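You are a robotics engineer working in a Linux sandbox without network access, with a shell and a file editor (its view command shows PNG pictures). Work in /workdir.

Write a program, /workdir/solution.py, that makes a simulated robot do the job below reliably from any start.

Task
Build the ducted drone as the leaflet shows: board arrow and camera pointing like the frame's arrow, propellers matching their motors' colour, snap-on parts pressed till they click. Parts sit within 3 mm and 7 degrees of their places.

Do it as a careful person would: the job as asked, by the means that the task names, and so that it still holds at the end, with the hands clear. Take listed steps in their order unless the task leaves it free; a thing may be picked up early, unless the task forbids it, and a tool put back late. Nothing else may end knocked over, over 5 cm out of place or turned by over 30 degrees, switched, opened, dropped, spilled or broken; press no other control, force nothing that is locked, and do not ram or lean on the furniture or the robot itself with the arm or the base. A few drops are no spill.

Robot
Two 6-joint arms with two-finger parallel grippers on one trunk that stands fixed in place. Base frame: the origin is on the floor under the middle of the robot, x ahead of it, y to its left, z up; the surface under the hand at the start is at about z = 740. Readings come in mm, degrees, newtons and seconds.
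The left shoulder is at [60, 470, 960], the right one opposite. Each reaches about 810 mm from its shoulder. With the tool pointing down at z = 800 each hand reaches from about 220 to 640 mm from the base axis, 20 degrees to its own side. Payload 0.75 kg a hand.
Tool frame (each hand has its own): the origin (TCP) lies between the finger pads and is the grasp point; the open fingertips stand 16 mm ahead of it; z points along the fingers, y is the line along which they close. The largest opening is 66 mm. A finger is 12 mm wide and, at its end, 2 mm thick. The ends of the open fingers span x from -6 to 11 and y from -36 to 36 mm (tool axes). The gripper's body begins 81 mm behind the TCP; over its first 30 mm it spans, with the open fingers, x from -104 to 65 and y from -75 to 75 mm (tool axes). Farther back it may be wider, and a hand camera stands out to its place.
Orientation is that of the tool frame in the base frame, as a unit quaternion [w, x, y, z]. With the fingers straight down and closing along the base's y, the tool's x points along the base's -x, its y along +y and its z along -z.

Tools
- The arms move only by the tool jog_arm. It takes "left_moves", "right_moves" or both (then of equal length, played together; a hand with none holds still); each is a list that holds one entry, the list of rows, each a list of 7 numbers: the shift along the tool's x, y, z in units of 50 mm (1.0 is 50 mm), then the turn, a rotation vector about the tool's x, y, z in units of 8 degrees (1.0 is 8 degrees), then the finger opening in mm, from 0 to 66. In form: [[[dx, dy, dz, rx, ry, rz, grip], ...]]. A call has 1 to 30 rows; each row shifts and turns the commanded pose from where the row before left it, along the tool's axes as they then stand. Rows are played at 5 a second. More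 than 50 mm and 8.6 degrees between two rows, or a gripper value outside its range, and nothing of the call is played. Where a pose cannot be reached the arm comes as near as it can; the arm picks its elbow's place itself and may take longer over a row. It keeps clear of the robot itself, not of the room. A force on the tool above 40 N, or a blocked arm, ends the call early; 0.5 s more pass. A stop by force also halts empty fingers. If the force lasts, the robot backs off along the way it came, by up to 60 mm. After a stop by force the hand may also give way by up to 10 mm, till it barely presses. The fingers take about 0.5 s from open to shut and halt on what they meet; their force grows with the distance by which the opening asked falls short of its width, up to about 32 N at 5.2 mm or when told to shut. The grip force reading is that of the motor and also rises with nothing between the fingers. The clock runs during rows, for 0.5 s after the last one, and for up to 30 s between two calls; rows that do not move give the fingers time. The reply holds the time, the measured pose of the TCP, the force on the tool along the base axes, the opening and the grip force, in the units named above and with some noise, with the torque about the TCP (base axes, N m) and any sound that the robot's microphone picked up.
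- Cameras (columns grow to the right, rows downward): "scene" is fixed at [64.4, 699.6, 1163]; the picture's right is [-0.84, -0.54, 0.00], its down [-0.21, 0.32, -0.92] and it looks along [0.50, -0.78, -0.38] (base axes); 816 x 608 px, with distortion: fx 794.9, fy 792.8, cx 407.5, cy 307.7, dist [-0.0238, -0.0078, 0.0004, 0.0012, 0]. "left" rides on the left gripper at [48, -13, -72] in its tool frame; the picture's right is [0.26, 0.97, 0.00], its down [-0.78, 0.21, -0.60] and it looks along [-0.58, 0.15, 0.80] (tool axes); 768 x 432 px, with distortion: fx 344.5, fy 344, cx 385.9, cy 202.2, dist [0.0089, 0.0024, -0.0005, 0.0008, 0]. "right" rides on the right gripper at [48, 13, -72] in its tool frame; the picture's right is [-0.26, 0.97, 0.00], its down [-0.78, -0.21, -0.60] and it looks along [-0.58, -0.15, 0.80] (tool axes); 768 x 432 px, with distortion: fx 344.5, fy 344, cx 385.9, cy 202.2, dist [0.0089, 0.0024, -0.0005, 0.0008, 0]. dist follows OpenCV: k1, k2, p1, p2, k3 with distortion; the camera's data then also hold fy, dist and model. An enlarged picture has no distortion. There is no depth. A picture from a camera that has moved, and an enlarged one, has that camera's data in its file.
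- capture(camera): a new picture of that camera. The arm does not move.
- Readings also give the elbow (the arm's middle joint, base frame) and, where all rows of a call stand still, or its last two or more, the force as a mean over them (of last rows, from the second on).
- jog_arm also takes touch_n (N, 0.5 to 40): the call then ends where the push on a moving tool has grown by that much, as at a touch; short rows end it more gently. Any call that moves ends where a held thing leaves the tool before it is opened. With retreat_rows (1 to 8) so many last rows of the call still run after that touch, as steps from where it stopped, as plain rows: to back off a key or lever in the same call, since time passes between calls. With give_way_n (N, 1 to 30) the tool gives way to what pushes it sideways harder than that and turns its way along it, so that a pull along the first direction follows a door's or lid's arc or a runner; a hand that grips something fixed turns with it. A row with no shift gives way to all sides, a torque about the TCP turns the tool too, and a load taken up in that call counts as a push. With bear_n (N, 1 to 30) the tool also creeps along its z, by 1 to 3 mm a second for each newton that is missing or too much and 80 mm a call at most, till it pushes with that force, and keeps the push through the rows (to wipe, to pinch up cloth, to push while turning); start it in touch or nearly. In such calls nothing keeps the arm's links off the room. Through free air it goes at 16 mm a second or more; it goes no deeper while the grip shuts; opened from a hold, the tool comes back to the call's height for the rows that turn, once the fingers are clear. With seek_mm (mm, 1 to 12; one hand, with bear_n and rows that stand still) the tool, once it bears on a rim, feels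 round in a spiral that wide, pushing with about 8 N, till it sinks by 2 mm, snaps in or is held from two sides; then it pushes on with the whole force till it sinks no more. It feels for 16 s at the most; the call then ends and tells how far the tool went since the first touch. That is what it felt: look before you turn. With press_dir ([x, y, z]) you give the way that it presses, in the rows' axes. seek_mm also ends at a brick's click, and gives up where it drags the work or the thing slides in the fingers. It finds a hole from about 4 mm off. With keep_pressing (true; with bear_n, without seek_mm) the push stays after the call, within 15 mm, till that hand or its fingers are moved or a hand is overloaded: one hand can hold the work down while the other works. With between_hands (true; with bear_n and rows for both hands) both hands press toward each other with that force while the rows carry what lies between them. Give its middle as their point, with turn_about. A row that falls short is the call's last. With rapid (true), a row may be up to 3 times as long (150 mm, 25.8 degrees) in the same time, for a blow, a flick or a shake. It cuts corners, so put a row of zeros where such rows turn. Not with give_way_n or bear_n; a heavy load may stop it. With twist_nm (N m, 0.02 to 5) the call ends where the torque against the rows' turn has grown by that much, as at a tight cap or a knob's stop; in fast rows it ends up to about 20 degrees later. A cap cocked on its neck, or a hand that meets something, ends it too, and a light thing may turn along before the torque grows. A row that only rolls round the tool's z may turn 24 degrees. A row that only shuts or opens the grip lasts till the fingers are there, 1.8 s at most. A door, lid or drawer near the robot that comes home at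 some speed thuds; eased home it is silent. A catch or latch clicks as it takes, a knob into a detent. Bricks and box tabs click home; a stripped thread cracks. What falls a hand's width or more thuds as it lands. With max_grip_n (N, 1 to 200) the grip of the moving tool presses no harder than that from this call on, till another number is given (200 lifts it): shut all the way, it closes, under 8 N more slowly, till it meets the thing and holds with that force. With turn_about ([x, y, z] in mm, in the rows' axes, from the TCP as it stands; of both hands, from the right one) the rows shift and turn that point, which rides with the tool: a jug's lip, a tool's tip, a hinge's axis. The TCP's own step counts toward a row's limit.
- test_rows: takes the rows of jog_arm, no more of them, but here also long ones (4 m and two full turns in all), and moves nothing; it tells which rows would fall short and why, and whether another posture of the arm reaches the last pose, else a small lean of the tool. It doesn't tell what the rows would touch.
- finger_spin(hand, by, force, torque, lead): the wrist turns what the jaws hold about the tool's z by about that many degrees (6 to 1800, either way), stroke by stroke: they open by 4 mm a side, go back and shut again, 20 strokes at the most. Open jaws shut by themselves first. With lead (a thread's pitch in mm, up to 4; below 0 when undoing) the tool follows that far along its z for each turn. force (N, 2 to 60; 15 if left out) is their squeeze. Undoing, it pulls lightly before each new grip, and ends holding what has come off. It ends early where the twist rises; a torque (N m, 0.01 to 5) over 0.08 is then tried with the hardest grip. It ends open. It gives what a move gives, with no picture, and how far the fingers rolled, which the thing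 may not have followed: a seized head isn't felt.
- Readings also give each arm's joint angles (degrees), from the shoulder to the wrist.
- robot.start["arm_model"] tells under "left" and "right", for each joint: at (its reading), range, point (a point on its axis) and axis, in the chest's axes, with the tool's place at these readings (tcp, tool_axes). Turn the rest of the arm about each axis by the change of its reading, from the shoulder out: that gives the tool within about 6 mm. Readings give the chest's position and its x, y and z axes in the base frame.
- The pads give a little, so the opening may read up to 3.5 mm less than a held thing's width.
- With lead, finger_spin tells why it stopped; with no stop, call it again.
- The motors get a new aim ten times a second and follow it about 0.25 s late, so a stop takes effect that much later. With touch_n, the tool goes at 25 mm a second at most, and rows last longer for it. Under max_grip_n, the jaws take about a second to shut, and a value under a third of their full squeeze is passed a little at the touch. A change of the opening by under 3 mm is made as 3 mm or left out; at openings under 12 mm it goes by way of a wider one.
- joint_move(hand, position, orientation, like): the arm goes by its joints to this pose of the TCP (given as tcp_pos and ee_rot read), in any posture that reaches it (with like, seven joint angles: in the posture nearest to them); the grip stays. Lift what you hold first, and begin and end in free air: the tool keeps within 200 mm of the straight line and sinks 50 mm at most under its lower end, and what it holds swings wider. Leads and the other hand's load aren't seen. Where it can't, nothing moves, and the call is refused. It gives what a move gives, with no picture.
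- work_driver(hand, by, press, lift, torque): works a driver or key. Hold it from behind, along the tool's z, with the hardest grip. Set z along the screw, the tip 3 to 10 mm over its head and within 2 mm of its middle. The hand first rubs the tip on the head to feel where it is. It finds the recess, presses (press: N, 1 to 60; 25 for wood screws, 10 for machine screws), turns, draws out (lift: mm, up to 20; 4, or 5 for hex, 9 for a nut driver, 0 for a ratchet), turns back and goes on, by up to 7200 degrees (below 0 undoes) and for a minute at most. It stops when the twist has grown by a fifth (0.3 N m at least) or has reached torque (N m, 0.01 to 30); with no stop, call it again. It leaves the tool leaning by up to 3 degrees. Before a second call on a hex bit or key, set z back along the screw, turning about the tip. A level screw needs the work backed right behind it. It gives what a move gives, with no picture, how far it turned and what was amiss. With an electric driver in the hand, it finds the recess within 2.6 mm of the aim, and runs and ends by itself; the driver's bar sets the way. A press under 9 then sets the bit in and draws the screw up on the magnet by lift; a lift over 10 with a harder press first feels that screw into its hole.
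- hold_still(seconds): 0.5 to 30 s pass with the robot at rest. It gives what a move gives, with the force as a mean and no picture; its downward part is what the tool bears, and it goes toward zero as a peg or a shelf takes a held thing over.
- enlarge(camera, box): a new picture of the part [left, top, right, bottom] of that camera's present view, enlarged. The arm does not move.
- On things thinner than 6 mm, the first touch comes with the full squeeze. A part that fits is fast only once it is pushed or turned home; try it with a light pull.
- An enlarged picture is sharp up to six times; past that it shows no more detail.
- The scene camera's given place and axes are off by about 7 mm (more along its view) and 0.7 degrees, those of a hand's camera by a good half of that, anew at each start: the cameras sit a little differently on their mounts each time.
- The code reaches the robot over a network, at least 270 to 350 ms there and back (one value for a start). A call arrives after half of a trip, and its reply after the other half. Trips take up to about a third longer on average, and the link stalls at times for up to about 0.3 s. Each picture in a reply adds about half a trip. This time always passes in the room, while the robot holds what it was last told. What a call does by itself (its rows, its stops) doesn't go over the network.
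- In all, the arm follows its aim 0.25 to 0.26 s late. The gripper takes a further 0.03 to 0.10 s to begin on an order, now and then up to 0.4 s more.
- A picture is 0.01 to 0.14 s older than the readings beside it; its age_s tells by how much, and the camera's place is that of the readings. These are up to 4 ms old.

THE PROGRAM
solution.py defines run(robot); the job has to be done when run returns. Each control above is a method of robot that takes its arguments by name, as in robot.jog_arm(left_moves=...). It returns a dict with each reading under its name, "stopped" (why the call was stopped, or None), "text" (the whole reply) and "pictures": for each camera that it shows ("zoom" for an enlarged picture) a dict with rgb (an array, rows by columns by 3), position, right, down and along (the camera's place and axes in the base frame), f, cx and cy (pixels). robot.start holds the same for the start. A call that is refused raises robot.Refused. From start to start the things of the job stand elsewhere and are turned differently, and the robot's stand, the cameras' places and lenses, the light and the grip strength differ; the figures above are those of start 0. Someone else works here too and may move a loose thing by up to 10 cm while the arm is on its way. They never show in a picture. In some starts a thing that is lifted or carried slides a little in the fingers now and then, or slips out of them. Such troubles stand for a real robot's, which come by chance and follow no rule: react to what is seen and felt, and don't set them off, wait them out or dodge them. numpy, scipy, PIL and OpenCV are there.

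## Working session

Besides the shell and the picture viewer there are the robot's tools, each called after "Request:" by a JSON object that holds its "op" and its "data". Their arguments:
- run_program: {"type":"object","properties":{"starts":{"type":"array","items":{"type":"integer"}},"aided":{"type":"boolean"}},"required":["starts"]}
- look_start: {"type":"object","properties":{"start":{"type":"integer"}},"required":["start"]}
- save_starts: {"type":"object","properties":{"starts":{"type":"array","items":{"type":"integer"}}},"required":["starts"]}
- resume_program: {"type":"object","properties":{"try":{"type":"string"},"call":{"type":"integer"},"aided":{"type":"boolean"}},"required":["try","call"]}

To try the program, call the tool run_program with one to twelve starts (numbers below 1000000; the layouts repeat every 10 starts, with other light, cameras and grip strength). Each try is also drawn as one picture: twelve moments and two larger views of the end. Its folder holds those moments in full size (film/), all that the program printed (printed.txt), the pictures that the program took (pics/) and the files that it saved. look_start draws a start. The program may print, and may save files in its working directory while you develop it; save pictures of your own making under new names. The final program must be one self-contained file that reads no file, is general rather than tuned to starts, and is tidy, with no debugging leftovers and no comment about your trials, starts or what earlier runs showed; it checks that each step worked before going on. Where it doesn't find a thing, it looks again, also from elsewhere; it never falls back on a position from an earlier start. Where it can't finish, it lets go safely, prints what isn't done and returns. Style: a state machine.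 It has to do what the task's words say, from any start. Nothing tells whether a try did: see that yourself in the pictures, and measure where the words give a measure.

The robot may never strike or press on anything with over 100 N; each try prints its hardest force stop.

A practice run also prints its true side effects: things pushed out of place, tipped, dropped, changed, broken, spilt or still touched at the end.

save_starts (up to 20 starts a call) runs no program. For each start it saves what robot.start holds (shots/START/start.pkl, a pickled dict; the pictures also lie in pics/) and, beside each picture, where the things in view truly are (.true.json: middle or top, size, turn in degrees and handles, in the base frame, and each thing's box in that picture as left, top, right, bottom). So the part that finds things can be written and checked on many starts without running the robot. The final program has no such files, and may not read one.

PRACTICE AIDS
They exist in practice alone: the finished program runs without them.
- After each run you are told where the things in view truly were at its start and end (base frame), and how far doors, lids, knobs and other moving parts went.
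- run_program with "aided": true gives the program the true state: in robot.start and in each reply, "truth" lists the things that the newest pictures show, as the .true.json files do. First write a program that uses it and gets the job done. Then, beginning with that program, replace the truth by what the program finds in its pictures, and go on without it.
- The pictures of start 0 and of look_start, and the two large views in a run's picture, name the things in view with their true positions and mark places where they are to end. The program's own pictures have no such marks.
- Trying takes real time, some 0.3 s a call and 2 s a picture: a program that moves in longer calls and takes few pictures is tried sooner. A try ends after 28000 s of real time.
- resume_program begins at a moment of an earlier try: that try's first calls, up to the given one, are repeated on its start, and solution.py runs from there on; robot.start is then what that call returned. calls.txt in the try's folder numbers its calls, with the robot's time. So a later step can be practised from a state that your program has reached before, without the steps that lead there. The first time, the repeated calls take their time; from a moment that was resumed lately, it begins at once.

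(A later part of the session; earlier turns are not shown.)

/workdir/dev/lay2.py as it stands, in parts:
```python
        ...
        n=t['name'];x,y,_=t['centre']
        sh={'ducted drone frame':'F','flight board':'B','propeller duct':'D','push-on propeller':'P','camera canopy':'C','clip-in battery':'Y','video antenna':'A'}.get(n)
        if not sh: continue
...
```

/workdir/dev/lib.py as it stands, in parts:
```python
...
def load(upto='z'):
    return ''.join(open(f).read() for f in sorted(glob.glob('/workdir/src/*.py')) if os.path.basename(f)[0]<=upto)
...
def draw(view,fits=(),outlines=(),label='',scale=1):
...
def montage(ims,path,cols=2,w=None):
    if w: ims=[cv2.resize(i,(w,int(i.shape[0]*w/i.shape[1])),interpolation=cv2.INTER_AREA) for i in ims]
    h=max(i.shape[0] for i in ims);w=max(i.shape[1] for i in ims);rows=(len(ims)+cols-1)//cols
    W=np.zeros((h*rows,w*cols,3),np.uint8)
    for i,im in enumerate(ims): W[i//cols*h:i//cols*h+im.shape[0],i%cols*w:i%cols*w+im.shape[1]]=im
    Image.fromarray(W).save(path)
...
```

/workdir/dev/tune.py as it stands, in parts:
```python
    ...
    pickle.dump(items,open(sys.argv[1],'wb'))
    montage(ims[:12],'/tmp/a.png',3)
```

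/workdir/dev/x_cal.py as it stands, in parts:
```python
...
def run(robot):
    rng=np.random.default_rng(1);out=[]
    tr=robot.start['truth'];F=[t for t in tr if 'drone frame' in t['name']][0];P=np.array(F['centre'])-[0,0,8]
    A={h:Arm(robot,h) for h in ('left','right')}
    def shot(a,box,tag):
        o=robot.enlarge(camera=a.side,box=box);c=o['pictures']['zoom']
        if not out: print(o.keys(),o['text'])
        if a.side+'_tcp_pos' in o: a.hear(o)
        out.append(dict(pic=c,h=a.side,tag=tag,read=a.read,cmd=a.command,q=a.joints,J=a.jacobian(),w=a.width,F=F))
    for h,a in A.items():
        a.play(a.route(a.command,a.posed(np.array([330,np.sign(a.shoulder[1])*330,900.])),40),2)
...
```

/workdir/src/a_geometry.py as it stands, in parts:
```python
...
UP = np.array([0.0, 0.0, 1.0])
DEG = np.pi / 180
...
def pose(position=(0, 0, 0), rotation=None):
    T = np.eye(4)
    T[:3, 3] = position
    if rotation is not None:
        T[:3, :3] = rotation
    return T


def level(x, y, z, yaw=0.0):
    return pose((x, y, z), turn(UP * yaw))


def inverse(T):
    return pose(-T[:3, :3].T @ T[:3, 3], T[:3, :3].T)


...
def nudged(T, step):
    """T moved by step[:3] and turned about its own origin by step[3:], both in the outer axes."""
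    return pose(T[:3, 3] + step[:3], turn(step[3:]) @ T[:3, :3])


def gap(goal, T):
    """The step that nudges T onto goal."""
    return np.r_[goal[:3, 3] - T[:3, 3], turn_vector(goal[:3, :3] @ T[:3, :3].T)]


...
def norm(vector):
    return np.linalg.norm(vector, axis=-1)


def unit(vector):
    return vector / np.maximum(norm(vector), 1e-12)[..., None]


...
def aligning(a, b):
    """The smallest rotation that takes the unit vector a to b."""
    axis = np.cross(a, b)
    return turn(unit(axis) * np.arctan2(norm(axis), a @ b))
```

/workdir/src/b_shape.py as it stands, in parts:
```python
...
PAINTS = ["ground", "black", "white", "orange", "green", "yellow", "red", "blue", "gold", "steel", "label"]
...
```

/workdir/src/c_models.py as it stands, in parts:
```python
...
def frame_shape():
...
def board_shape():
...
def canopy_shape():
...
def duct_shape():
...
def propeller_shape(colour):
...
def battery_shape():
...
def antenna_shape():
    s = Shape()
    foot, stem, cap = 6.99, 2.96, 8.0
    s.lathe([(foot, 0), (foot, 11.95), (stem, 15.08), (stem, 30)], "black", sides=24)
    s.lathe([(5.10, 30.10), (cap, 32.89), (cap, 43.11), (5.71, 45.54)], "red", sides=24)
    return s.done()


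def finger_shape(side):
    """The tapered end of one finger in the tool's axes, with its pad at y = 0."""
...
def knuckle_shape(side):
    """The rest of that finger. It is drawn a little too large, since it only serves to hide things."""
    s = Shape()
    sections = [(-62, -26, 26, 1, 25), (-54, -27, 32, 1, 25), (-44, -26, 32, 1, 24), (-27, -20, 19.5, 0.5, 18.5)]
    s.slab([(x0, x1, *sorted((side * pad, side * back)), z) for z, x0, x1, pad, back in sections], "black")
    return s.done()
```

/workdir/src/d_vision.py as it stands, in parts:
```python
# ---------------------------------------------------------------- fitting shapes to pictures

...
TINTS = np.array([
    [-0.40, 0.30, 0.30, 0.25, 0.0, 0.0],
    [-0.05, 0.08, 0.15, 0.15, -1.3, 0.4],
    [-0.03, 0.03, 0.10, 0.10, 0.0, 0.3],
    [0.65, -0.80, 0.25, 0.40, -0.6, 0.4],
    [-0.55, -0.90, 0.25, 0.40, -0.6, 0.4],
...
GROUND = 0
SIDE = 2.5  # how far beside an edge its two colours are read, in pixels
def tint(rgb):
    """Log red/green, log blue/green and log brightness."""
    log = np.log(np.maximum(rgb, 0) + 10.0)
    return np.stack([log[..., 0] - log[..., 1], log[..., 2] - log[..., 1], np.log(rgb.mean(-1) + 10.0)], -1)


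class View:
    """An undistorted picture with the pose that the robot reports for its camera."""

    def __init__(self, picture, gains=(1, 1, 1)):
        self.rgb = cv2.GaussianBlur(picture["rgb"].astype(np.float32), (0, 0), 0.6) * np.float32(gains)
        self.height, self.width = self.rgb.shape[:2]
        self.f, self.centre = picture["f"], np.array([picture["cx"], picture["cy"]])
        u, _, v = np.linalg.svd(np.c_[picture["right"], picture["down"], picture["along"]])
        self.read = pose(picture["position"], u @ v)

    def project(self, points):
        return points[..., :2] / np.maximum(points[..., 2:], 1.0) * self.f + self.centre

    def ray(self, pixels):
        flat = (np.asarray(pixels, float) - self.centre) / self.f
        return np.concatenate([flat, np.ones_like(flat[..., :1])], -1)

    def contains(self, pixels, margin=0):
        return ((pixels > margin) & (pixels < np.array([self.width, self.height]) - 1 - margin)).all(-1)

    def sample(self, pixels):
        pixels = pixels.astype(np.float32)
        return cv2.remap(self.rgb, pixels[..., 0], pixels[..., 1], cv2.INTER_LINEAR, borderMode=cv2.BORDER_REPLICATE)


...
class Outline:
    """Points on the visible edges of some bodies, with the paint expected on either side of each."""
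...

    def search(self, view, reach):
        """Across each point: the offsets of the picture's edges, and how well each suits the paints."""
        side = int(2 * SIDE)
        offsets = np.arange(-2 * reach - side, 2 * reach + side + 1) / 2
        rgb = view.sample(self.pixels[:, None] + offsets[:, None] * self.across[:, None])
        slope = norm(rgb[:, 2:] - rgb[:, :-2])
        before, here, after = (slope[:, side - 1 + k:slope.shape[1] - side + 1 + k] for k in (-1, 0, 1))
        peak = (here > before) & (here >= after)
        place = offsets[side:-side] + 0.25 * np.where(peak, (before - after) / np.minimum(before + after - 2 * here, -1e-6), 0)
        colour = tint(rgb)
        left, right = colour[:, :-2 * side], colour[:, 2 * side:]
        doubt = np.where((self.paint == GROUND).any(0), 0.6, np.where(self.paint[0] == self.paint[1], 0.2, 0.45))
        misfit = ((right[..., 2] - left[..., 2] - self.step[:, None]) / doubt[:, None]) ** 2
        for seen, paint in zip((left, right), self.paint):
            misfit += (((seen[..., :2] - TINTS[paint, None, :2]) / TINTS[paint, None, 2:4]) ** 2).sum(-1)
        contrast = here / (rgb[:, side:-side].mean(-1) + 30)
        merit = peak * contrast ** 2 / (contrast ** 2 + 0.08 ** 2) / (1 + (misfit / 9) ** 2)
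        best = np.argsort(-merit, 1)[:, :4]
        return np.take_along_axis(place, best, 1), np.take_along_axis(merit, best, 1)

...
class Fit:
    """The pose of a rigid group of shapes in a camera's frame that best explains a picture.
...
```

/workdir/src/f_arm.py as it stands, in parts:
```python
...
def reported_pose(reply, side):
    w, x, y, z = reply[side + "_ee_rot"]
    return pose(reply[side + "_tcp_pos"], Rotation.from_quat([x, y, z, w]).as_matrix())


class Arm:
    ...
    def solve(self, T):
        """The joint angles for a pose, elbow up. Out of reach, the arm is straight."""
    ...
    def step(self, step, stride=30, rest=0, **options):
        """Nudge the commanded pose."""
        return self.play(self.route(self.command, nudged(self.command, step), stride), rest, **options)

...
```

```bash
cd /workdir && python3 - <<'E'
s=open('src/d_vision.py').read()
old=s[s.index("        colour = tint(rgb)\n"):s.index("        best = np.argsort(-merit, 1)")]
s=s.replace(old,'''        colour = tint(rgb)
        contrast = here / (rgb[:, side:-side].mean(-1) + 30)
        merit = peak * contrast ** 2 / (contrast ** 2 + 0.08 ** 2) * self.suits(colour[:, :-2 * side], colour[:, 2 * side:])
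''')
s=s.replace('''    def search(self, view, reach):''','''    def suits(self, left, right):
        """From 0 to 1: how well the tints on the two sides of each point agree with the paints."""
        doubt = np.where((self.paint == GROUND).any(0), 0.6, np.where(self.paint[0] == self.paint[1], 0.2, 0.45))
        misfit = ((right[..., 2] - left[..., 2] - self.step[:, None]) / doubt[:, None]) ** 2
        for seen, paint in zip((left, right), self.paint):
            for k in (0, 1):
                misfit += ((seen[..., k] - TINTS[paint, k, None]) / TINTS[paint, k + 2, None]) ** 2
        return 1 / (1 + (misfit / 9) ** 2)

    def search(self, view, reach):''')
s=s.replace('''    def sample(self, pixels):
        pixels = pixels.astype(np.float32)
        return cv2.remap(self.rgb, pixels[..., 0], pixels[..., 1], cv2.INTER_LINEAR, borderMode=cv2.BORDER_REPLICATE)
''','''    def reduced(self, factor):
        """A smaller and softer copy."""
        small = copy.copy(self)
        small.rgb = cv2.resize(self.rgb, None, fx=factor, fy=factor, interpolation=cv2.INTER_AREA)
        small.rgb = cv2.GaussianBlur(small.rgb, (0, 0), 0.8)
        small.height, small.width = small.rgb.shape[:2]
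        small.f, small.centre = self.f * factor, (self.centre + 0.5) * factor - 0.5
        return small
''')
s=s.replace('''class View:''','''def sample(image, pixels):
    pixels = pixels.astype(np.float32)
    return cv2.remap(image, pixels[..., 0], pixels[..., 1], cv2.INTER_LINEAR, borderMode=cv2.BORDER_REPLICATE)


def balance(rgb):
    """The gains that make the brighter, nearly colourless parts of a picture grey."""
    pixels = rgb[::3, ::3].reshape(-1, 3).astype(float)
    colour = tint(pixels[(pixels.max(1) < 250) & (pixels.min(1) > 70)])[:, :2]
    grey = np.zeros(2)
    for width in (0.12, 0.1, 0.08, 0.06, 0.05):
        weight = np.exp(-(norm(colour - grey) / width) ** 2)
        grey = weight @ colour / (weight.sum() + 3)
    return np.exp([-grey[0], 0, -grey[1]])


class View:''')
s=s.replace("rgb = view.sample(self.pixels","rgb = sample(view.rgb, self.pixels")
s=s.rstrip('\n')+'''


def scan(view, members, guesses, others, up, span):
    """Slide each guess across the picture by up to span mm. Gives (score, pose) for each, the best first."""
    depth = guesses[0][2, 3]
    view = view.reduced(min(1.0, 1.4 * depth / view.f))
    colour = tint(view.rgb)
    steps = np.arange(-int(span * view.f / depth / 2) - 1, int(span * view.f / depth / 2) + 2) * 2.0
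    shifts = np.stack(np.meshgrid(steps, steps), -1).reshape(-1, 2)
    shifts = shifts[norm(shifts) <= steps[-1] + 1]
    results = []
    for guess in guesses:
        outline = Outline(view, [(shape, guess @ T) for shape, T in members], others, up, 5.0)
        if len(outline.points) < 8:
            continue
        left, right = (sample(colour, (outline.pixels + side * outline.across)[:, None] + shifts)
                       for side in (-0.8 * SIDE, 0.8 * SIDE))
        contrast = ((right - left) ** 2).sum(-1)
        score = (contrast / (contrast + 0.12 ** 2) * outline.suits(left, right)).sum(0) / (len(left) + 5)
        best = np.argmax(score * (1 - 0.15 * (norm(shifts) / steps[-1]) ** 2))
        middle = view.project(guess[:3, 3])
        swing = aligning(unit(view.ray(middle)), unit(view.ray(middle + shifts[best])))
        results.append((score[best], pose(swing @ guess[:3, 3], guess[:3, :3])))
    return sorted(results, key=lambda result: -result[0])
'''
open('src/d_vision.py','w').write(s)
g=open('src/a_geometry.py').read()
open('src/a_geometry.py','w').write('import copy\n\n'+g)
E
cat > dev/an3.py <<'E'
import sys,time;sys.path.insert(0,'dev')
from lib import *
SH=frame_shape();FS={s:(finger_shape(s),knuckle_shape(s)) for s in(-1,1)}
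res={};ims=[]
for st in (1,2,5,8):
    D=pickle.load(open(f'runs/007_start{st}/cal.pkl','rb'));S=pickle.load(open(f'shots/{st}/start.pkl','rb'))
    for h in ('right','left'):
        M0=inverse(reported_pose(S,h))@View(S['pictures'][h]).read
        fs=[d for d in D if d['h']==h and d['tag']=='f'][::-1];g=balance(fs[0]['pic']['rgb'])
        G=inverse(M0);C=np.diag(np.r_[[3.5]*3,[.4*DEG]*3]**2)
        for d in fs:
            v=View(d['pic'],g);mem=[(FS[s][0],pose((0,s*d['w']/2,0))) for s in(-1,1)]
            f=None
            for rs in ((30,16),(8,4)):
                T=G if f is None else f.pose
                f=Fit(v,mem,G,C,[(FS[s][1],T@m[1]) for s,m in zip((-1,1),mem)],v.read[2,:3],rs,T)
            G,C=f.pose,f.covariance+np.diag(np.r_[[.05]*3,[.02*DEG]*3]**2)
            print(st,h,g,round(f.quality,2),gap(inverse(G),M0)/[1,1,1,DEG,DEG,DEG],np.sqrt(np.diag(C))/[1,1,1,DEG,DEG,DEG])
        out=[]
        for d in D:
            if d['h']!=h or d['tag']!='F': continue
            t0=time.time()
            v=View(d['pic'],g);F=d['F'];W=level(*F['centre'][:2],743,(F['yaw']-90)*DEG)
            cam=v.read@inverse(M0)@inverse(G);T=inverse(cam)@W
            oth=[(sh,G@pose((0,s*33,0))) for s in(-1,1) for sh in FS[s]]
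            up=cam[2,:3]
            sc=scan(v,[(SH,np.eye(4))],[nudged(T,np.r_[0,0,0,up*a*DEG]) for a in(0,-4,4)],oth,up,30);t1=time.time()
            f=Fit(v,[(SH,np.eye(4))],T,np.diag(np.r_[[12]*3,[4*DEG]*3]**2),oth,up,(24,12,6,4),sc[0][1])
            tool=W@inverse(f.pose)@G;rd=v.read@inverse(M0);e=gap(tool,rd)
            out.append(dict(e=e,q=d['q'],J=d['J'],quality=f.quality,read=rd,cov=f.covariance,pose=f.pose,W=W,G=G,cmd=d['cmd'],drift=gap(rd,d['read']),pic=d['pic'],gains=g,oth=oth,count=f.count))
            if st==1 and h=='right': print(round(sc[0][0],2),round(f.quality,2),f.count,d['q']/DEG,e[:3],e[3:]/DEG,round(t1-t0,2),round(time.time()-t1,2))
            if len(out)<3: ims.append(draw(v,[f]))
        res[st,h]=out
pickle.dump(res,open('dev/an3.pkl','wb'));montage(ims,'/tmp/a.png',4,480)
E
time python3 dev/an3.py
```

```text
1 right [1.06 1.   0.88] 0.84 [-5.3  -1.71  6.22 -0.42 -0.3   0.09] [0.07 0.07 0.11 0.11 0.16 0.05]
1 right [1.06 1.   0.88] 0.86 [-5.32 -1.73  6.19 -0.43 -0.28  0.1 ] [0.06 0.07 0.11 0.1  0.13 0.04]
0.7 0.67 1442 [ 59.28  58.48  43.26 -20.95  72.56  66.95] [-1.3   2.29  0.45] [ 1.36 -0.01 -0.75] 0.25 0.08
0.66 0.71 2071 [47.96 55.26 43.64 -6.46 79.81 27.67] [-0.84  2.01  0.22] [ 1.16 -0.26 -1.  ] 0.3 0.1
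0.72 0.71 2230 [ 40.29  49.33  57.89 -14.05  70.53 -26.74] [-0.82  1.36 -0.45] [ 1.13 -0.31 -0.91] 0.31 0.11
0.77 0.7 2224 [ 39.24  48.17  59.59 -15.99  64.84 -71.05] [-0.55  1.01  0.07] [ 1.07 -0.24 -0.93] 0.25 0.12
0.77 0.72 1708 [ 33.99  63.04  31.32   6.72  79.81 -93.94] [0.06 1.01 0.51] [ 0.86 -0.15 -1.19] 0.23 0.1
0.73 0.7 2344 [ 41.53  59.47  36.42 -16.2   89.73 -29.82] [-0.58  1.4  -0.55] [ 1.07 -0.43 -0.83] 0.29 0.13
0.7 0.72 2153 [ 44.61  43.5   58.27  -8.    73.66 -12.43] [-0.82  1.77  0.15] [ 1.14 -0.22 -1.  ] 0.34 0.12
0.7 0.69 1780 [ 36.2   32.83  90.02   7.86  43.58 -22.96] [-0.53  0.86  0.77] [ 0.98 -0.25 -1.33] 0.24 0.09
0.68 0.7 1894 [ 57.72  39.43  68.55 -30.91  60.65  43.12] [-1.69  1.63 -0.28] [ 1.45  0.08 -0.58] 0.25 0.09
0.71 0.73 1584 [41.61 51.77 46.37 -5.05 69.82 92.73] [-0.24  1.66  0.48] [ 1.03 -0.35 -1.04] 0.21 0.09
0.67 0.68 1625 [ 51.86  61.91  33.42 -21.97  79.7   94.46] [-0.58  1.97 -0.23] [ 1.22 -0.35 -0.64] 0.21 0.09
0.66 0.71 1891 [43.89 47.21 58.56 -6.78 62.03 89.95] [-0.44  1.49  0.55] [ 1.26 -0.34 -0.96] 0.21 0.11
0.69 0.69 1979 [ 45.42  39.31  72.33 -13.79  67.98  -6.69] [-1.19  1.46 -0.33] [ 1.18 -0.27 -0.99] 0.27 0.1
0.73 0.7 1972 [ 36.41  35.66  79.56  -6.27  54.11 -52.99] [-0.9   1.03  0.57] [ 1.02 -0.25 -1.12] 0.26 0.11
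0.69 0.71 1817 [ 52.77  45.5   63.78 -24.83  70.33   7.09] [-1.43  1.18 -0.53] [ 1.41 -0.07 -0.7 ] 0.23 0.09
0.73 0.7 2106 [ 25.4   50.13  48.53  20.48  80.   -61.94] [-0.12  0.92  0.55] [ 0.65 -0.2  -1.36] 0.29 0.11
0.7 0.73 1754 [43.73 62.08 32.64 -7.55 76.71 -1.73] [-0.29  1.73  0.27] [ 1.17 -0.26 -0.93] 0.21 0.09
0.67 0.69 1898 [37.72 50.26 58.4  11.21 68.44 -3.41] [-0.39  1.57  0.6 ] [ 0.86 -0.27 -1.32] 0.26 0.1
0.61 0.68 2293 [ 40.53  48.04  66.76   8.94  32.72 101.96] [0.14 0.33 2.09] [ 1.28 -0.16 -1.21] 0.32 0.12
0.74 0.73 1396 [ 41.25  48.12  64.74  -8.95  46.82 107.8 ] [-0.32  1.46  0.85] [ 1.09 -0.27 -1.08] 0.15 0.08
0.72 0.67 1659 [ 20.46  49.48  62.3   34.89  63.15 -49.35] [0.26 0.07 0.94] [ 0.55 -0.07 -1.5 ] 0.2 0.08
0.73 0.71 2266 [ 41.46  41.07  71.18 -22.43  60.93 -29.04] [-1.31  1.27 -0.14] [ 1.22 -0.26 -0.83] 0.27 0.12
0.69 0.7 2113 [ 45.33  46.74  55.47  -6.34  60.04 121.4 ] [-0.55  1.67  1.1 ] [ 1.17 -0.24 -0.98] 0.25 0.11
0.66 0.69 1683 [ 48.79  35.09  89.17 -13.3   38.21  35.62] [-0.9   1.31  0.64] [ 1.34 -0.04 -1.01] 0.23 0.08
0.74 0.69 1994 [  23.4    45.77   61.57   20.07   61.69 -104.42] [0.27 0.22 0.81] [ 0.68 -0.13 -1.41] 0.25 0.1
0.74 0.7 1933 [ 28.1   57.11  40.93  19.58  80.59 -66.21] [-0.15  0.91  0.64] [ 0.72 -0.18 -1.34] 0.27 0.1
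0.69 0.69 1811 [ 38.87  27.55 103.31 -19.55  22.4  -29.84] [-1.39  0.79  0.85] [ 1.33 -0.03 -0.98] 0.23 0.09
0.66 0.7 2092 [ 48.22  46.41  55.76  -7.32  61.23 104.62] [-0.54  1.68  0.87] [ 1.2  -0.17 -0.99] 0.26 0.11
0.7 0.74 1791 [ 48.21  41.01  66.55 -14.03  55.93  14.96] [-1.24  1.33  0.56] [ 1.39 -0.13 -0.86] 0.24 0.08
0.72 0.69 1830 [ 32.05  46.01  67.59  18.2   52.43 -63.13] [0.17 0.46 1.21] [ 0.81 -0.11 -1.35] 0.22 0.09
0.66 0.71 1631 [35.79 51.79 48.82  7.92 68.55 42.71] [-0.24  1.7   0.84] [ 0.92 -0.33 -1.23] 0.2 0.09
0.73 0.69 2147 [ 31.64  42.31  65.79   0.99  67.71 -38.25] [-0.89  1.13  0.28] [ 0.89 -0.37 -1.21] 0.29 0.1
0.67 0.72 1850 [ 36.49  39.37  70.07  14.6   46.41 118.58] [1.38 0.55 1.75] [ 1.    0.1  -1.39] 0.21 0.1
0.66 0.69 2004 [33.73 41.45 76.47 26.29 48.16 -5.02] [0.16 0.63 1.1 ] [ 0.75 -0.16 -1.49] 0.28 0.1
1 left [1.04 1.   0.89] 0.81 [-4.03 -5.98  1.43  0.07 -0.05 -0.38] [0.08 0.08 0.14 0.15 0.19 0.05]
1 left [1.04 1.   0.89] 0.87 [-4.09 -6.09  1.45  0.02 -0.01 -0.42] [0.07 0.07 0.13 0.13 0.15 0.05]
2 right [0.98 1.   0.97] 0.87 [-4.06  2.94  2.02 -0.56 -0.48  0.2 ] [0.07 0.07 0.13 0.13 0.17 0.05]
2 right [0.98 1.   0.97] 0.92 [-4.04  2.89  1.99 -0.57 -0.47  0.2 ] [0.06 0.07 0.13 0.12 0.14 0.05]
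2 left [1.04 1.   0.96] 0.82 [ 4.93 -2.38 -2.54 -0.24  0.17 -0.12] [0.09 0.08 0.16 0.14 0.23 0.06]
2 left [1.04 1.   0.96] 0.83 [ 4.89 -2.31 -2.63 -0.2   0.22 -0.11] [0.07 0.07 0.15 0.11 0.17 0.05]
5 right [1.1  1.   0.87] 0.89 [ 1.65  4.13 -6.19  0.08 -0.07 -0.28] [0.08 0.08 0.16 0.17 0.21 0.06]
5 right [1.1  1.   0.87] 0.92 [ 1.68  3.92 -6.3  -0.01 -0.06 -0.31] [0.07 0.07 0.15 0.14 0.18 0.06]
5 left [1.1  1.   0.86] 0.85 [ 3.64  0.3  -7.72  0.01 -0.12 -0.17] [0.09 0.09 0.16 0.18 0.22 0.06]
5 left [1.1  1.   0.86] 0.85 [ 3.62  0.33 -7.82  0.03 -0.09 -0.18] [0.07 0.08 0.16 0.15 0.18 0.06]
8 right [1.01 1.   0.94] 0.91 [ 1.42 -0.76 -1.34 -0.2   0.38  0.09] [0.08 0.08 0.14 0.13 0.2  0.05]
8 right [1.01 1.   0.94] 0.93 [ 1.4  -0.84 -1.43 -0.24  0.41  0.08] [0.06 0.07 0.13 0.11 0.16 0.05]
8 left [1.   1.   0.97] 0.83 [-0.13 -0.05  4.14 -0.27  0.15  0.17] [0.08 0.07 0.13 0.11 0.18 0.05]
8 left [1.   1.   0.97] 0.82 [-0.16  0.03  4.06 -0.23  0.19  0.18] [0.06 0.07 0.12 0.09 0.14 0.04]
real	1m12.014s
user	1m12.481s
sys	0m4.075s
```

View /tmp/a.png

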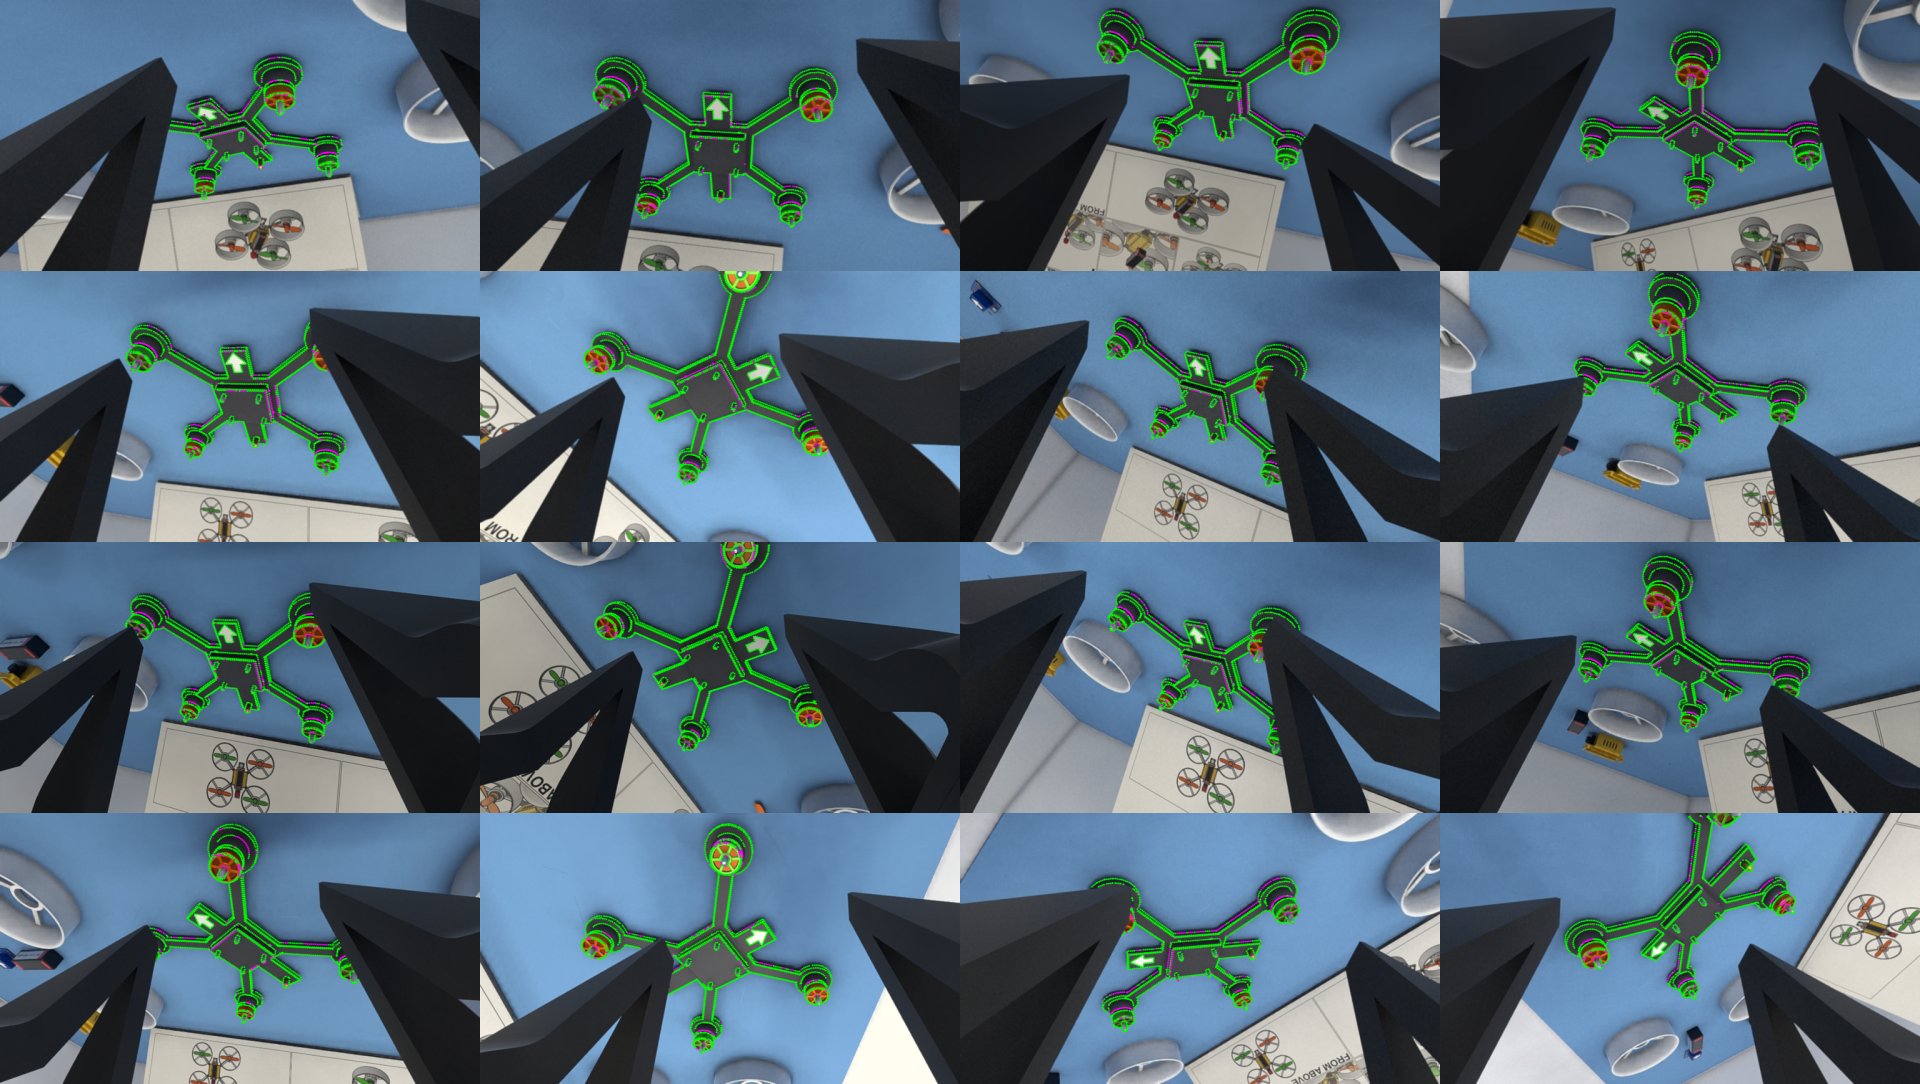

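```bash
cd /workdir && cat > dev/an4.py <<'E'
import sys;sys.path.insert(0,'dev')
from lib import *
res=pickle.load(open('dev/an3.pkl','rb'));U=np.array([1,1,1,DEG,DEG,DEG])
for (st,h),out in res.items():
    out=[o for o in out if o['quality']>.5]
    E=np.array([o['e'] for o in out])/U
    print(st,h,len(out),'mean',E.mean(0),'sd',E.std(0),'drift',np.abs(np.array([o['drift'] for o in out])/U).max(0))
    for name,use in (('J+base','jb'),('+tool','jbt'),('+grav','jbtg')):
        A=[];pr=[]
        for o in out:
            R=o['read'][:3,:3];J=o['J'];c=[];pr=[]
            c.append(J*DEG);pr+=[2]*6
            d=o['read'][:3,3]-o['W'][:3,3]
            c.append(np.c_[np.eye(6)[:,:3],np.r_[np.cross(UP,d),UP]*DEG]);pr+=[1,1,1,.4]
            if 't' in use: c.append(np.kron(np.eye(2),R)*U);pr+=[1,1,1,.5,.5,.5]
            if 'g' in use: c.append(J*DEG*(J[2]/400));pr+=[2]*6
            A.append(np.hstack(c)/U[:,None])
        A=np.array(A);w=1/np.array([.3,.3,.3,.1,.1,.1]);Aw=(A*w[:,None]).reshape(-1,A.shape[2])
        x=np.linalg.solve(Aw.T@Aw+np.diag(1/np.array(pr,float)**2),Aw.T@(E*w).ravel());r=E-A@x
        print('   ',name,r.std(0),x)
E
python3 dev/an4.py
```

```text
1 right 34 mean [-0.52  1.23  0.51  1.07 -0.2  -1.07] sd [0.62 0.53 0.6  0.23 0.12 0.24] drift [0.6  0.69 0.5  0.17 0.13 0.16]
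    J+base [0.32 0.22 0.18 0.07 0.09 0.04] [-0.06 -0.24  0.27  0.51 -0.89  0.8  -1.4  -0.98 -0.82 -0.16]
    +tool [0.22 0.13 0.16 0.05 0.06 0.03] [-0.04 -0.21  0.28  0.46 -0.9   0.83 -1.35 -1.   -0.04 -0.1   0.14  0.29  0.49 -0.09 -0.05  0.06]
    +grav [0.22 0.13 0.16 0.05 0.06 0.03] [-0.05 -0.32  0.36  0.46 -0.89  0.83 -1.32 -0.98 -0.22 -0.1   0.15  0.29  0.43 -0.1  -0.05  0.06  0.   -0.06  0.1   0.04 -0.08 -0.  ]
1 left 16 mean [-3.1  -5.22 -0.61  2.72 -2.73 -3.25] sd [1.61 1.8  3.29 0.21 0.3  0.38] drift [0.45 0.71 0.66 0.16 0.17 0.16]
    J+base [0.15 0.23 0.22 0.05 0.07 0.03] [-1.23  0.27 -0.47  3.43  0.3   1.43  0.41 -0.58 -0.99  0.16]
    +tool [0.12 0.14 0.18 0.03 0.04 0.02] [-1.25  0.34 -0.54  3.53  0.33  1.22  0.56 -0.7  -0.65  0.1   0.09 -0.36 -0.18  0.05 -0.1   0.08]
    +grav [0.12 0.14 0.17 0.03 0.03 0.02] [-1.26  0.4  -0.67  3.54  0.32  1.22  0.54 -0.68 -0.54  0.1   0.09 -0.36  0.1   0.06 -0.09  0.08  0.    0.06 -0.18 -0.24 -0.06 -0.  ]
2 right 34 mean [ 2.89 -6.22 -0.28 -0.07  1.83 -1.67] sd [0.87 2.02 1.2  0.38 0.43 0.37] drift [0.74 0.54 0.41 0.1  0.17 0.12]
    J+base [0.25 0.25 0.19 0.13 0.13 0.06] [-0.81 -0.46  0.54  1.1   1.66  1.22  5.39  3.21 -1.03  0.82]
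    +tool [0.18 0.19 0.21 0.07 0.04 0.05] [-0.8  -0.36  0.55  1.08  1.62  1.18  5.34  3.18  0.59  0.83 -0.13  0.08  0.7  -0.07 -0.17  0.07]
    +grav [0.18 0.19 0.2  0.07 0.04 0.04] [-0.8  -0.11  0.29  1.09  1.61  1.18  5.24  3.1   0.79  0.83 -0.13  0.11  0.51 -0.07 -0.18  0.07  0.    0.13 -0.29  0.22  0.43  0.  ]
2 left 16 mean [-1.5  -2.34  1.34 -0.39 -1.06 -0.58] sd [0.78 0.88 0.4  0.2  0.27 0.33] drift [0.68 0.42 0.46 0.09 0.11 0.09]
    J+base [0.19 0.14 0.17 0.09 0.09 0.04] [-0.12 -0.07  0.12  0.09 -1.09  1.15 -1.63  1.52 -0.03  0.57]
    +tool [0.1  0.12 0.14 0.03 0.02 0.03] [-0.13 -0.06  0.14  0.08 -1.    1.08 -1.12  0.91 -0.29  0.57  0.23  0.08 -0.74 -0.01 -0.17  0.07]
    +grav [0.09 0.11 0.14 0.03 0.02 0.02] [-0.13 -0.05  0.01  0.09 -1.01  1.07 -1.15  0.95 -0.22  0.56  0.24  0.06 -0.67 -0.   -0.16  0.07  0.    0.   -0.14  0.02  0.02  0.  ]
5 right 34 mean [ 2.94 -3.48 -0.95 -3.02  0.38  3.2 ] sd [1.83 1.91 2.11 0.53 0.39 0.62] drift [0.95 0.77 0.41 0.15 0.08 0.17]
    J+base [0.21 0.27 0.18 0.14 0.1  0.05] [ 0.22  0.07 -0.11 -1.8   2.15 -2.21  5.62  3.51 -0.85  0.58]
    +tool [0.2  0.2  0.18 0.08 0.06 0.05] [ 0.22  0.14 -0.12 -1.79  2.12 -2.09  5.5   3.43  0.1   0.57 -0.22 -0.08  0.35 -0.03 -0.14 -0.13]
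    +grav [0.17 0.2  0.15 0.07 0.05 0.05] [ 0.23  0.33 -0.36 -1.81  2.1  -2.08  5.49  3.42  0.88  0.57 -0.24 -0.08  0.92 -0.02 -0.15 -0.13  0.    0.13 -0.35 -0.5   0.21 -0.  ]
5 left 16 mean [-4.21 -6.3   3.08 -0.22 -1.54 -1.14] sd [1.86 1.32 1.12 0.22 0.41 0.46] drift [0.88 0.63 0.57 0.13 0.13 0.16]
    J+base [0.29 0.31 0.51 0.09 0.12 0.07] [-0.58 -0.13  0.04  0.71 -1.26  1.02 -1.31  1.1   0.11  0.62]
    +tool [0.15 0.23 0.29 0.05 0.07 0.03] [-0.62 -0.11  0.07  0.86 -1.18  0.73 -1.16  1.    0.39  0.49 -0.45 -0.48 -0.1   0.11 -0.19  0.05]
    +grav [0.17 0.2  0.3  0.05 0.04 0.03] [-0.62 -0.25  0.3   0.85 -1.23  0.77 -1.18  1.01  0.33  0.5  -0.48 -0.44  0.15  0.11 -0.19  0.05  0.   -0.05  0.19 -0.32 -0.32  0.  ]
8 right 34 mean [ 0.53 -0.25  0.62  0.21  0.36 -0.38] sd [0.27 0.3  0.34 0.15 0.15 0.07] drift [0.54 0.51 0.47 0.13 0.14 0.16]
    J+base [0.29 0.24 0.39 0.14 0.11 0.05] [-0.1  -0.21  0.05  0.29  0.33  0.47  1.18  0.67 -0.95  0.25]
    +tool [0.26 0.26 0.4  0.09 0.08 0.03] [-0.09 -0.18  0.1   0.28  0.31  0.48  1.31  0.75  0.04  0.27  0.03  0.01  0.5  -0.05 -0.13  0.02]
    +grav [0.27 0.25 0.38 0.06 0.08 0.04] [-0.09  0.1   0.1   0.28  0.27  0.45  1.24  0.72  1.03  0.25 -0.   -0.02  1.13 -0.05 -0.16  0.03  0.    0.17 -0.01 -0.55 -0.18  0.  ]
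8 left 16 mean [ 0.84  1.96 -1.37  0.34  0.58  0.41] sd [0.56 0.42 0.39 0.09 0.2  0.14] drift [0.69 0.54 0.41 0.1  0.11 0.09]
    J+base [0.22 0.18 0.18 0.07 0.13 0.05] [ 0.18 -0.01  0.12 -0.13  0.57 -0.29  0.84 -0.97 -0.07 -0.07]
    +tool [0.09 0.11 0.17 0.03 0.04 0.03] [ 0.17  0.05  0.09 -0.07  0.69 -0.37  0.92 -1.02  0.55 -0.13 -0.43 -0.13  0.05  0.   -0.22 -0.03]
    +grav [0.08 0.1  0.17 0.03 0.04 0.03] [ 0.16  0.22 -0.11 -0.07  0.72 -0.37  0.91 -1.    0.63 -0.13 -0.43 -0.12  0.03  0.   -0.22 -0.03  0.    0.09 -0.2   0.03  0.19  0.  ]
```

```bash
cd /workdir && cat > dev/tints.py <<'E'
import sys,time;sys.path.insert(0,'dev')
from lib import *
def undist(c):
    K=np.array([[c['f'],0,c['cx']],[0,c['fy'],c['cy']],[0,0,1]]);K2=K.copy();K2[1,1]=c['f']
    d=dict(c);d['rgb']=cv2.undistort(c['rgb'],K,np.array(c['dist']),None,K2);return d
SH={'ducted drone frame':[frame_shape()],'flight board':[board_shape()],'camera canopy':[canopy_shape()],'clip-in battery':[battery_shape()],'propeller duct':[duct_shape()],'push-on propeller':[propeller_shape('orange'),propeller_shape('green')],'video antenna':[antenna_shape()]}
FS={s:(finger_shape(s),knuckle_shape(s)) for s in(-1,1)}
rows=[];Q={};ims=[]
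for st in range(20):
    S=pickle.load(open(f'shots/{st}/start.pkl','rb'))
    for h in ('right','left'):
        c=undist(S['pictures'][h]);g=balance(c['rgb']);v=View(c,g);G=inverse(v.read)@reported_pose(S,h)
        oth=[(sh,G@pose((0,s*33,0))) for s in(-1,1) for sh in FS[s]];up=v.read[2,:3]
        col=tint(v.rgb[::4,::4]).reshape(-1,3);m=np.array([-.4,.3])
        for _ in range(8): w=np.exp(-(norm(col[:,:2]-m)/.12)**2);m=w@col[:,:2]/w.sum()
        fits=[]
        for t in json.load(open(f'shots/{st}/pics/000_{h}.true.json'))['things']:
            if t['name'] not in SH: continue
            T=inverse(v.read)@level(*t['centre'][:2],743 if 'drone frame' in t['name'] else 740,(t['yaw']-90)*DEG);best=None
            for sh in SH[t['name']]:
                sc=scan(v,[(sh,np.eye(4))],[T],oth,up,35)
                if not sc: continue
                f=Fit(v,[(sh,np.eye(4))],sc[0][1],np.diag(np.r_[[6]*3,[3*DEG]*3]**2),oth,up,(6,4));f.sc=sc[0][0]
                if best is None or f.quality>best.quality: best=f
            if best is None or best.count<25: continue
            Q.setdefault(t['name'],[]).append((best.sc,best.quality));fits.append(best)
            if best.quality>.42:
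                o=best.outline;k=best.hits>.15
                for i,sg in enumerate((-1,1)):
                    cc=tint(sample(v.rgb,(o.pixels+sg*SIDE*o.across)[None]))[0]
                    rows+=[(p,r,*x[:2],x[2]-w@col[:,2]/w.sum(),*m) for p,r,x in zip(o.paint[i,k],o.rise[i,k],cc[k])]
        print(st,h,g,m,round(np.exp(w@col[:,2]/w.sum())))
        if st in (3,4,6,7,12,16): ims.append(draw(v,fits))
R=np.array(rows);np.save('/tmp/tints.npy',R)
for i,p in enumerate(PAINTS):
    r=R[R[:,0]==i]
    if len(r)>5: print(p,len(r),np.median(r[:,2:4],0),r[:,2:4].std(0),(r[:,2:4]-r[:,5:7]).std(0),np.polyfit(r[:,1],r[:,4],1)[::-1],r[:,4].std().round(2))
for k,q in Q.items(): print(k,len(q),np.percentile(q,[10,25,50,90],axis=0).T.ravel())
montage(ims,'/tmp/a.png',3,640)
E
time python3 dev/tints.py
```

```text
0 right [1.04 1.   0.94] [-0.3   0.23] 137
0 left [1.03 1.   0.95] [-0.29  0.2 ] 189
1 right [1.06 1.   0.88] [-0.3   0.25] 116
1 left [1.05 1.   0.88] [-0.3   0.24] 124
2 right [0.99 1.   0.97] [-0.29  0.22] 158
2 left [1.04 1.   0.96] [-0.3   0.23] 158
3 right [1.01 1.   0.95] [-0.3   0.23] 150
3 left [1.   1.   0.96] [-0.3   0.23] 138
4 right [1.1  1.   0.89] [-0.31  0.23] 145
4 left [1.06 1.   0.93] [-0.32  0.26] 140
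5 right [1.1  1.   0.87] [-0.31  0.24] 119
5 left [1.1  1.   0.87] [-0.32  0.25] 127
6 right [1.01 1.   0.92] [-0.29  0.23] 135
6 left [1.   1.   0.94] [-0.3   0.24] 134
7 right [1.08 1.   0.89] [-0.31  0.23] 136
7 left [1.03 1.   0.95] [-0.31  0.24] 139
8 right [1.01 1.   0.94] [-0.29  0.22] 145
8 left [1.   1.   0.99] [-0.3   0.25] 164
9 right [1.05 1.   0.92] [-0.3   0.24] 118
9 left [1.01 1.   0.93] [-0.3   0.23] 130
10 right [1.02 1.   0.94] [-0.3   0.23] 121
10 left [1.   1.   0.97] [-0.3   0.23] 140
11 right [1.02 1.   0.96] [-0.3   0.22] 156
11 left [1.04 1.   0.94] [-0.29  0.22] 151
12 right [1.03 1.   0.95] [-0.3   0.22] 142
12 left [1.   1.   0.98] [-0.31  0.24] 146
13 right [1.   1.   0.96] [-0.3   0.23] 125
13 left [1.03 1.   0.97] [-0.3   0.23] 126
14 right [1.04 1.   0.92] [-0.3   0.23] 125
14 left [1.02 1.   0.93] [-0.29  0.22] 166
15 right [1.02 1.   0.91] [-0.29  0.23] 149
15 left [1.   1.   0.97] [-0.31  0.27] 176
16 right [1.04 1.   0.92] [-0.3   0.23] 126
16 left [1.03 1.   0.96] [-0.32  0.27] 144
17 right [1.04 1.   0.94] [-0.3   0.23] 120
17 left [1.04 1.   0.95] [-0.3   0.24] 184
18 right [1.05 1.   0.93] [-0.3   0.23] 132
18 left [1. 1. 1.] [-0.3   0.25] 163
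19 right [0.99 1.   0.94] [-0.29  0.23] 121
19 left [0.99 1.   0.96] [-0.29  0.24] 159
ground 43268 [-0.25  0.22] [0.11 0.09] [0.11 0.08] [-0.08 -0.08] 0.22
black 14846 [-0.03  0.06] [0.09 0.08] [0.09 0.08] [-1.06  0.41] 0.26
white 29654 [-0.02  0.02] [0.04 0.05] [0.04 0.05] [0.06 0.21] 0.22
orange 4242 [ 0.58 -0.57] [0.14 0.27] [0.14 0.27] [-0.71  0.52] 0.33
green 4100 [-0.55 -0.79] [0.17 0.22] [0.17 0.22] [-0.77  0.52] 0.32
yellow 1951 [ 0.22 -1.  ] [0.06 0.33] [0.06 0.33] [-0.44  0.42] 0.26
red 624 [1.06 0.14] [0.22 0.08] [0.22 0.08] [-0.57  0.33] 0.2
blue 1120 [-0.34  0.47] [0.3  0.27] [0.3  0.27] [-1.07  0.55] 0.32
gold 335 [ 0.07 -0.06] [0.1  0.24] [0.1  0.24] [-0.83  0.58] 0.33
steel 908 [-0.04  0.05] [0.18 0.13] [0.18 0.13] [-0.49  0.53] 0.26
 ** On entry to DLASCL parameter number  4 had an illegal value
 ** On entry to DLASCL parameter number  4 had an illegal value
 ** On entry to DLASCL parameter number  4 had an illegal value
 ** On entry to DLASCL parameter number  4 had an illegal value
 ** On entry to DLASCL parameter number  5 had an illegal value
 ** On entry to DLASCL parameter number  4 had an illegal value/workdir/dev/tints.py:37: RankWarning: Polyfit may be poorly conditioned
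  if len(r)>5: print(p,len(r),np.median(r[:,2:4],0),r[:,2:4].std(0),(r[:,2:4]-r[:,5:7]).std(0),np.polyfit(r[:,1],r[:,4],1)[::-1],r[:,4].std().round(2))
numpy/lib/_polynomial_impl.py:674: RuntimeWarning: invalid value encountered in divide
  lhs /= scale
Traceback (most recent call last):
  File "/workdir/dev/tints.py", line 37, in <module>
    if len(r)>5: print(p,len(r),np.median(r[:,2:4],0),r[:,2:4].std(0),(r[:,2:4]-r[:,5:7]).std(0),np.polyfit(r[:,1],r[:,4],1)[::-1],r[:,4].std().round(2))
                                                                                                 ~~~~~~~~~~^^^^^^^^^^^^^^^^^
numpy.linalg.LinAlgError: SVD did not converge in Linear Least Squares

real	0m16.647s
user	0m31.874s
sys	0m0.672s
```

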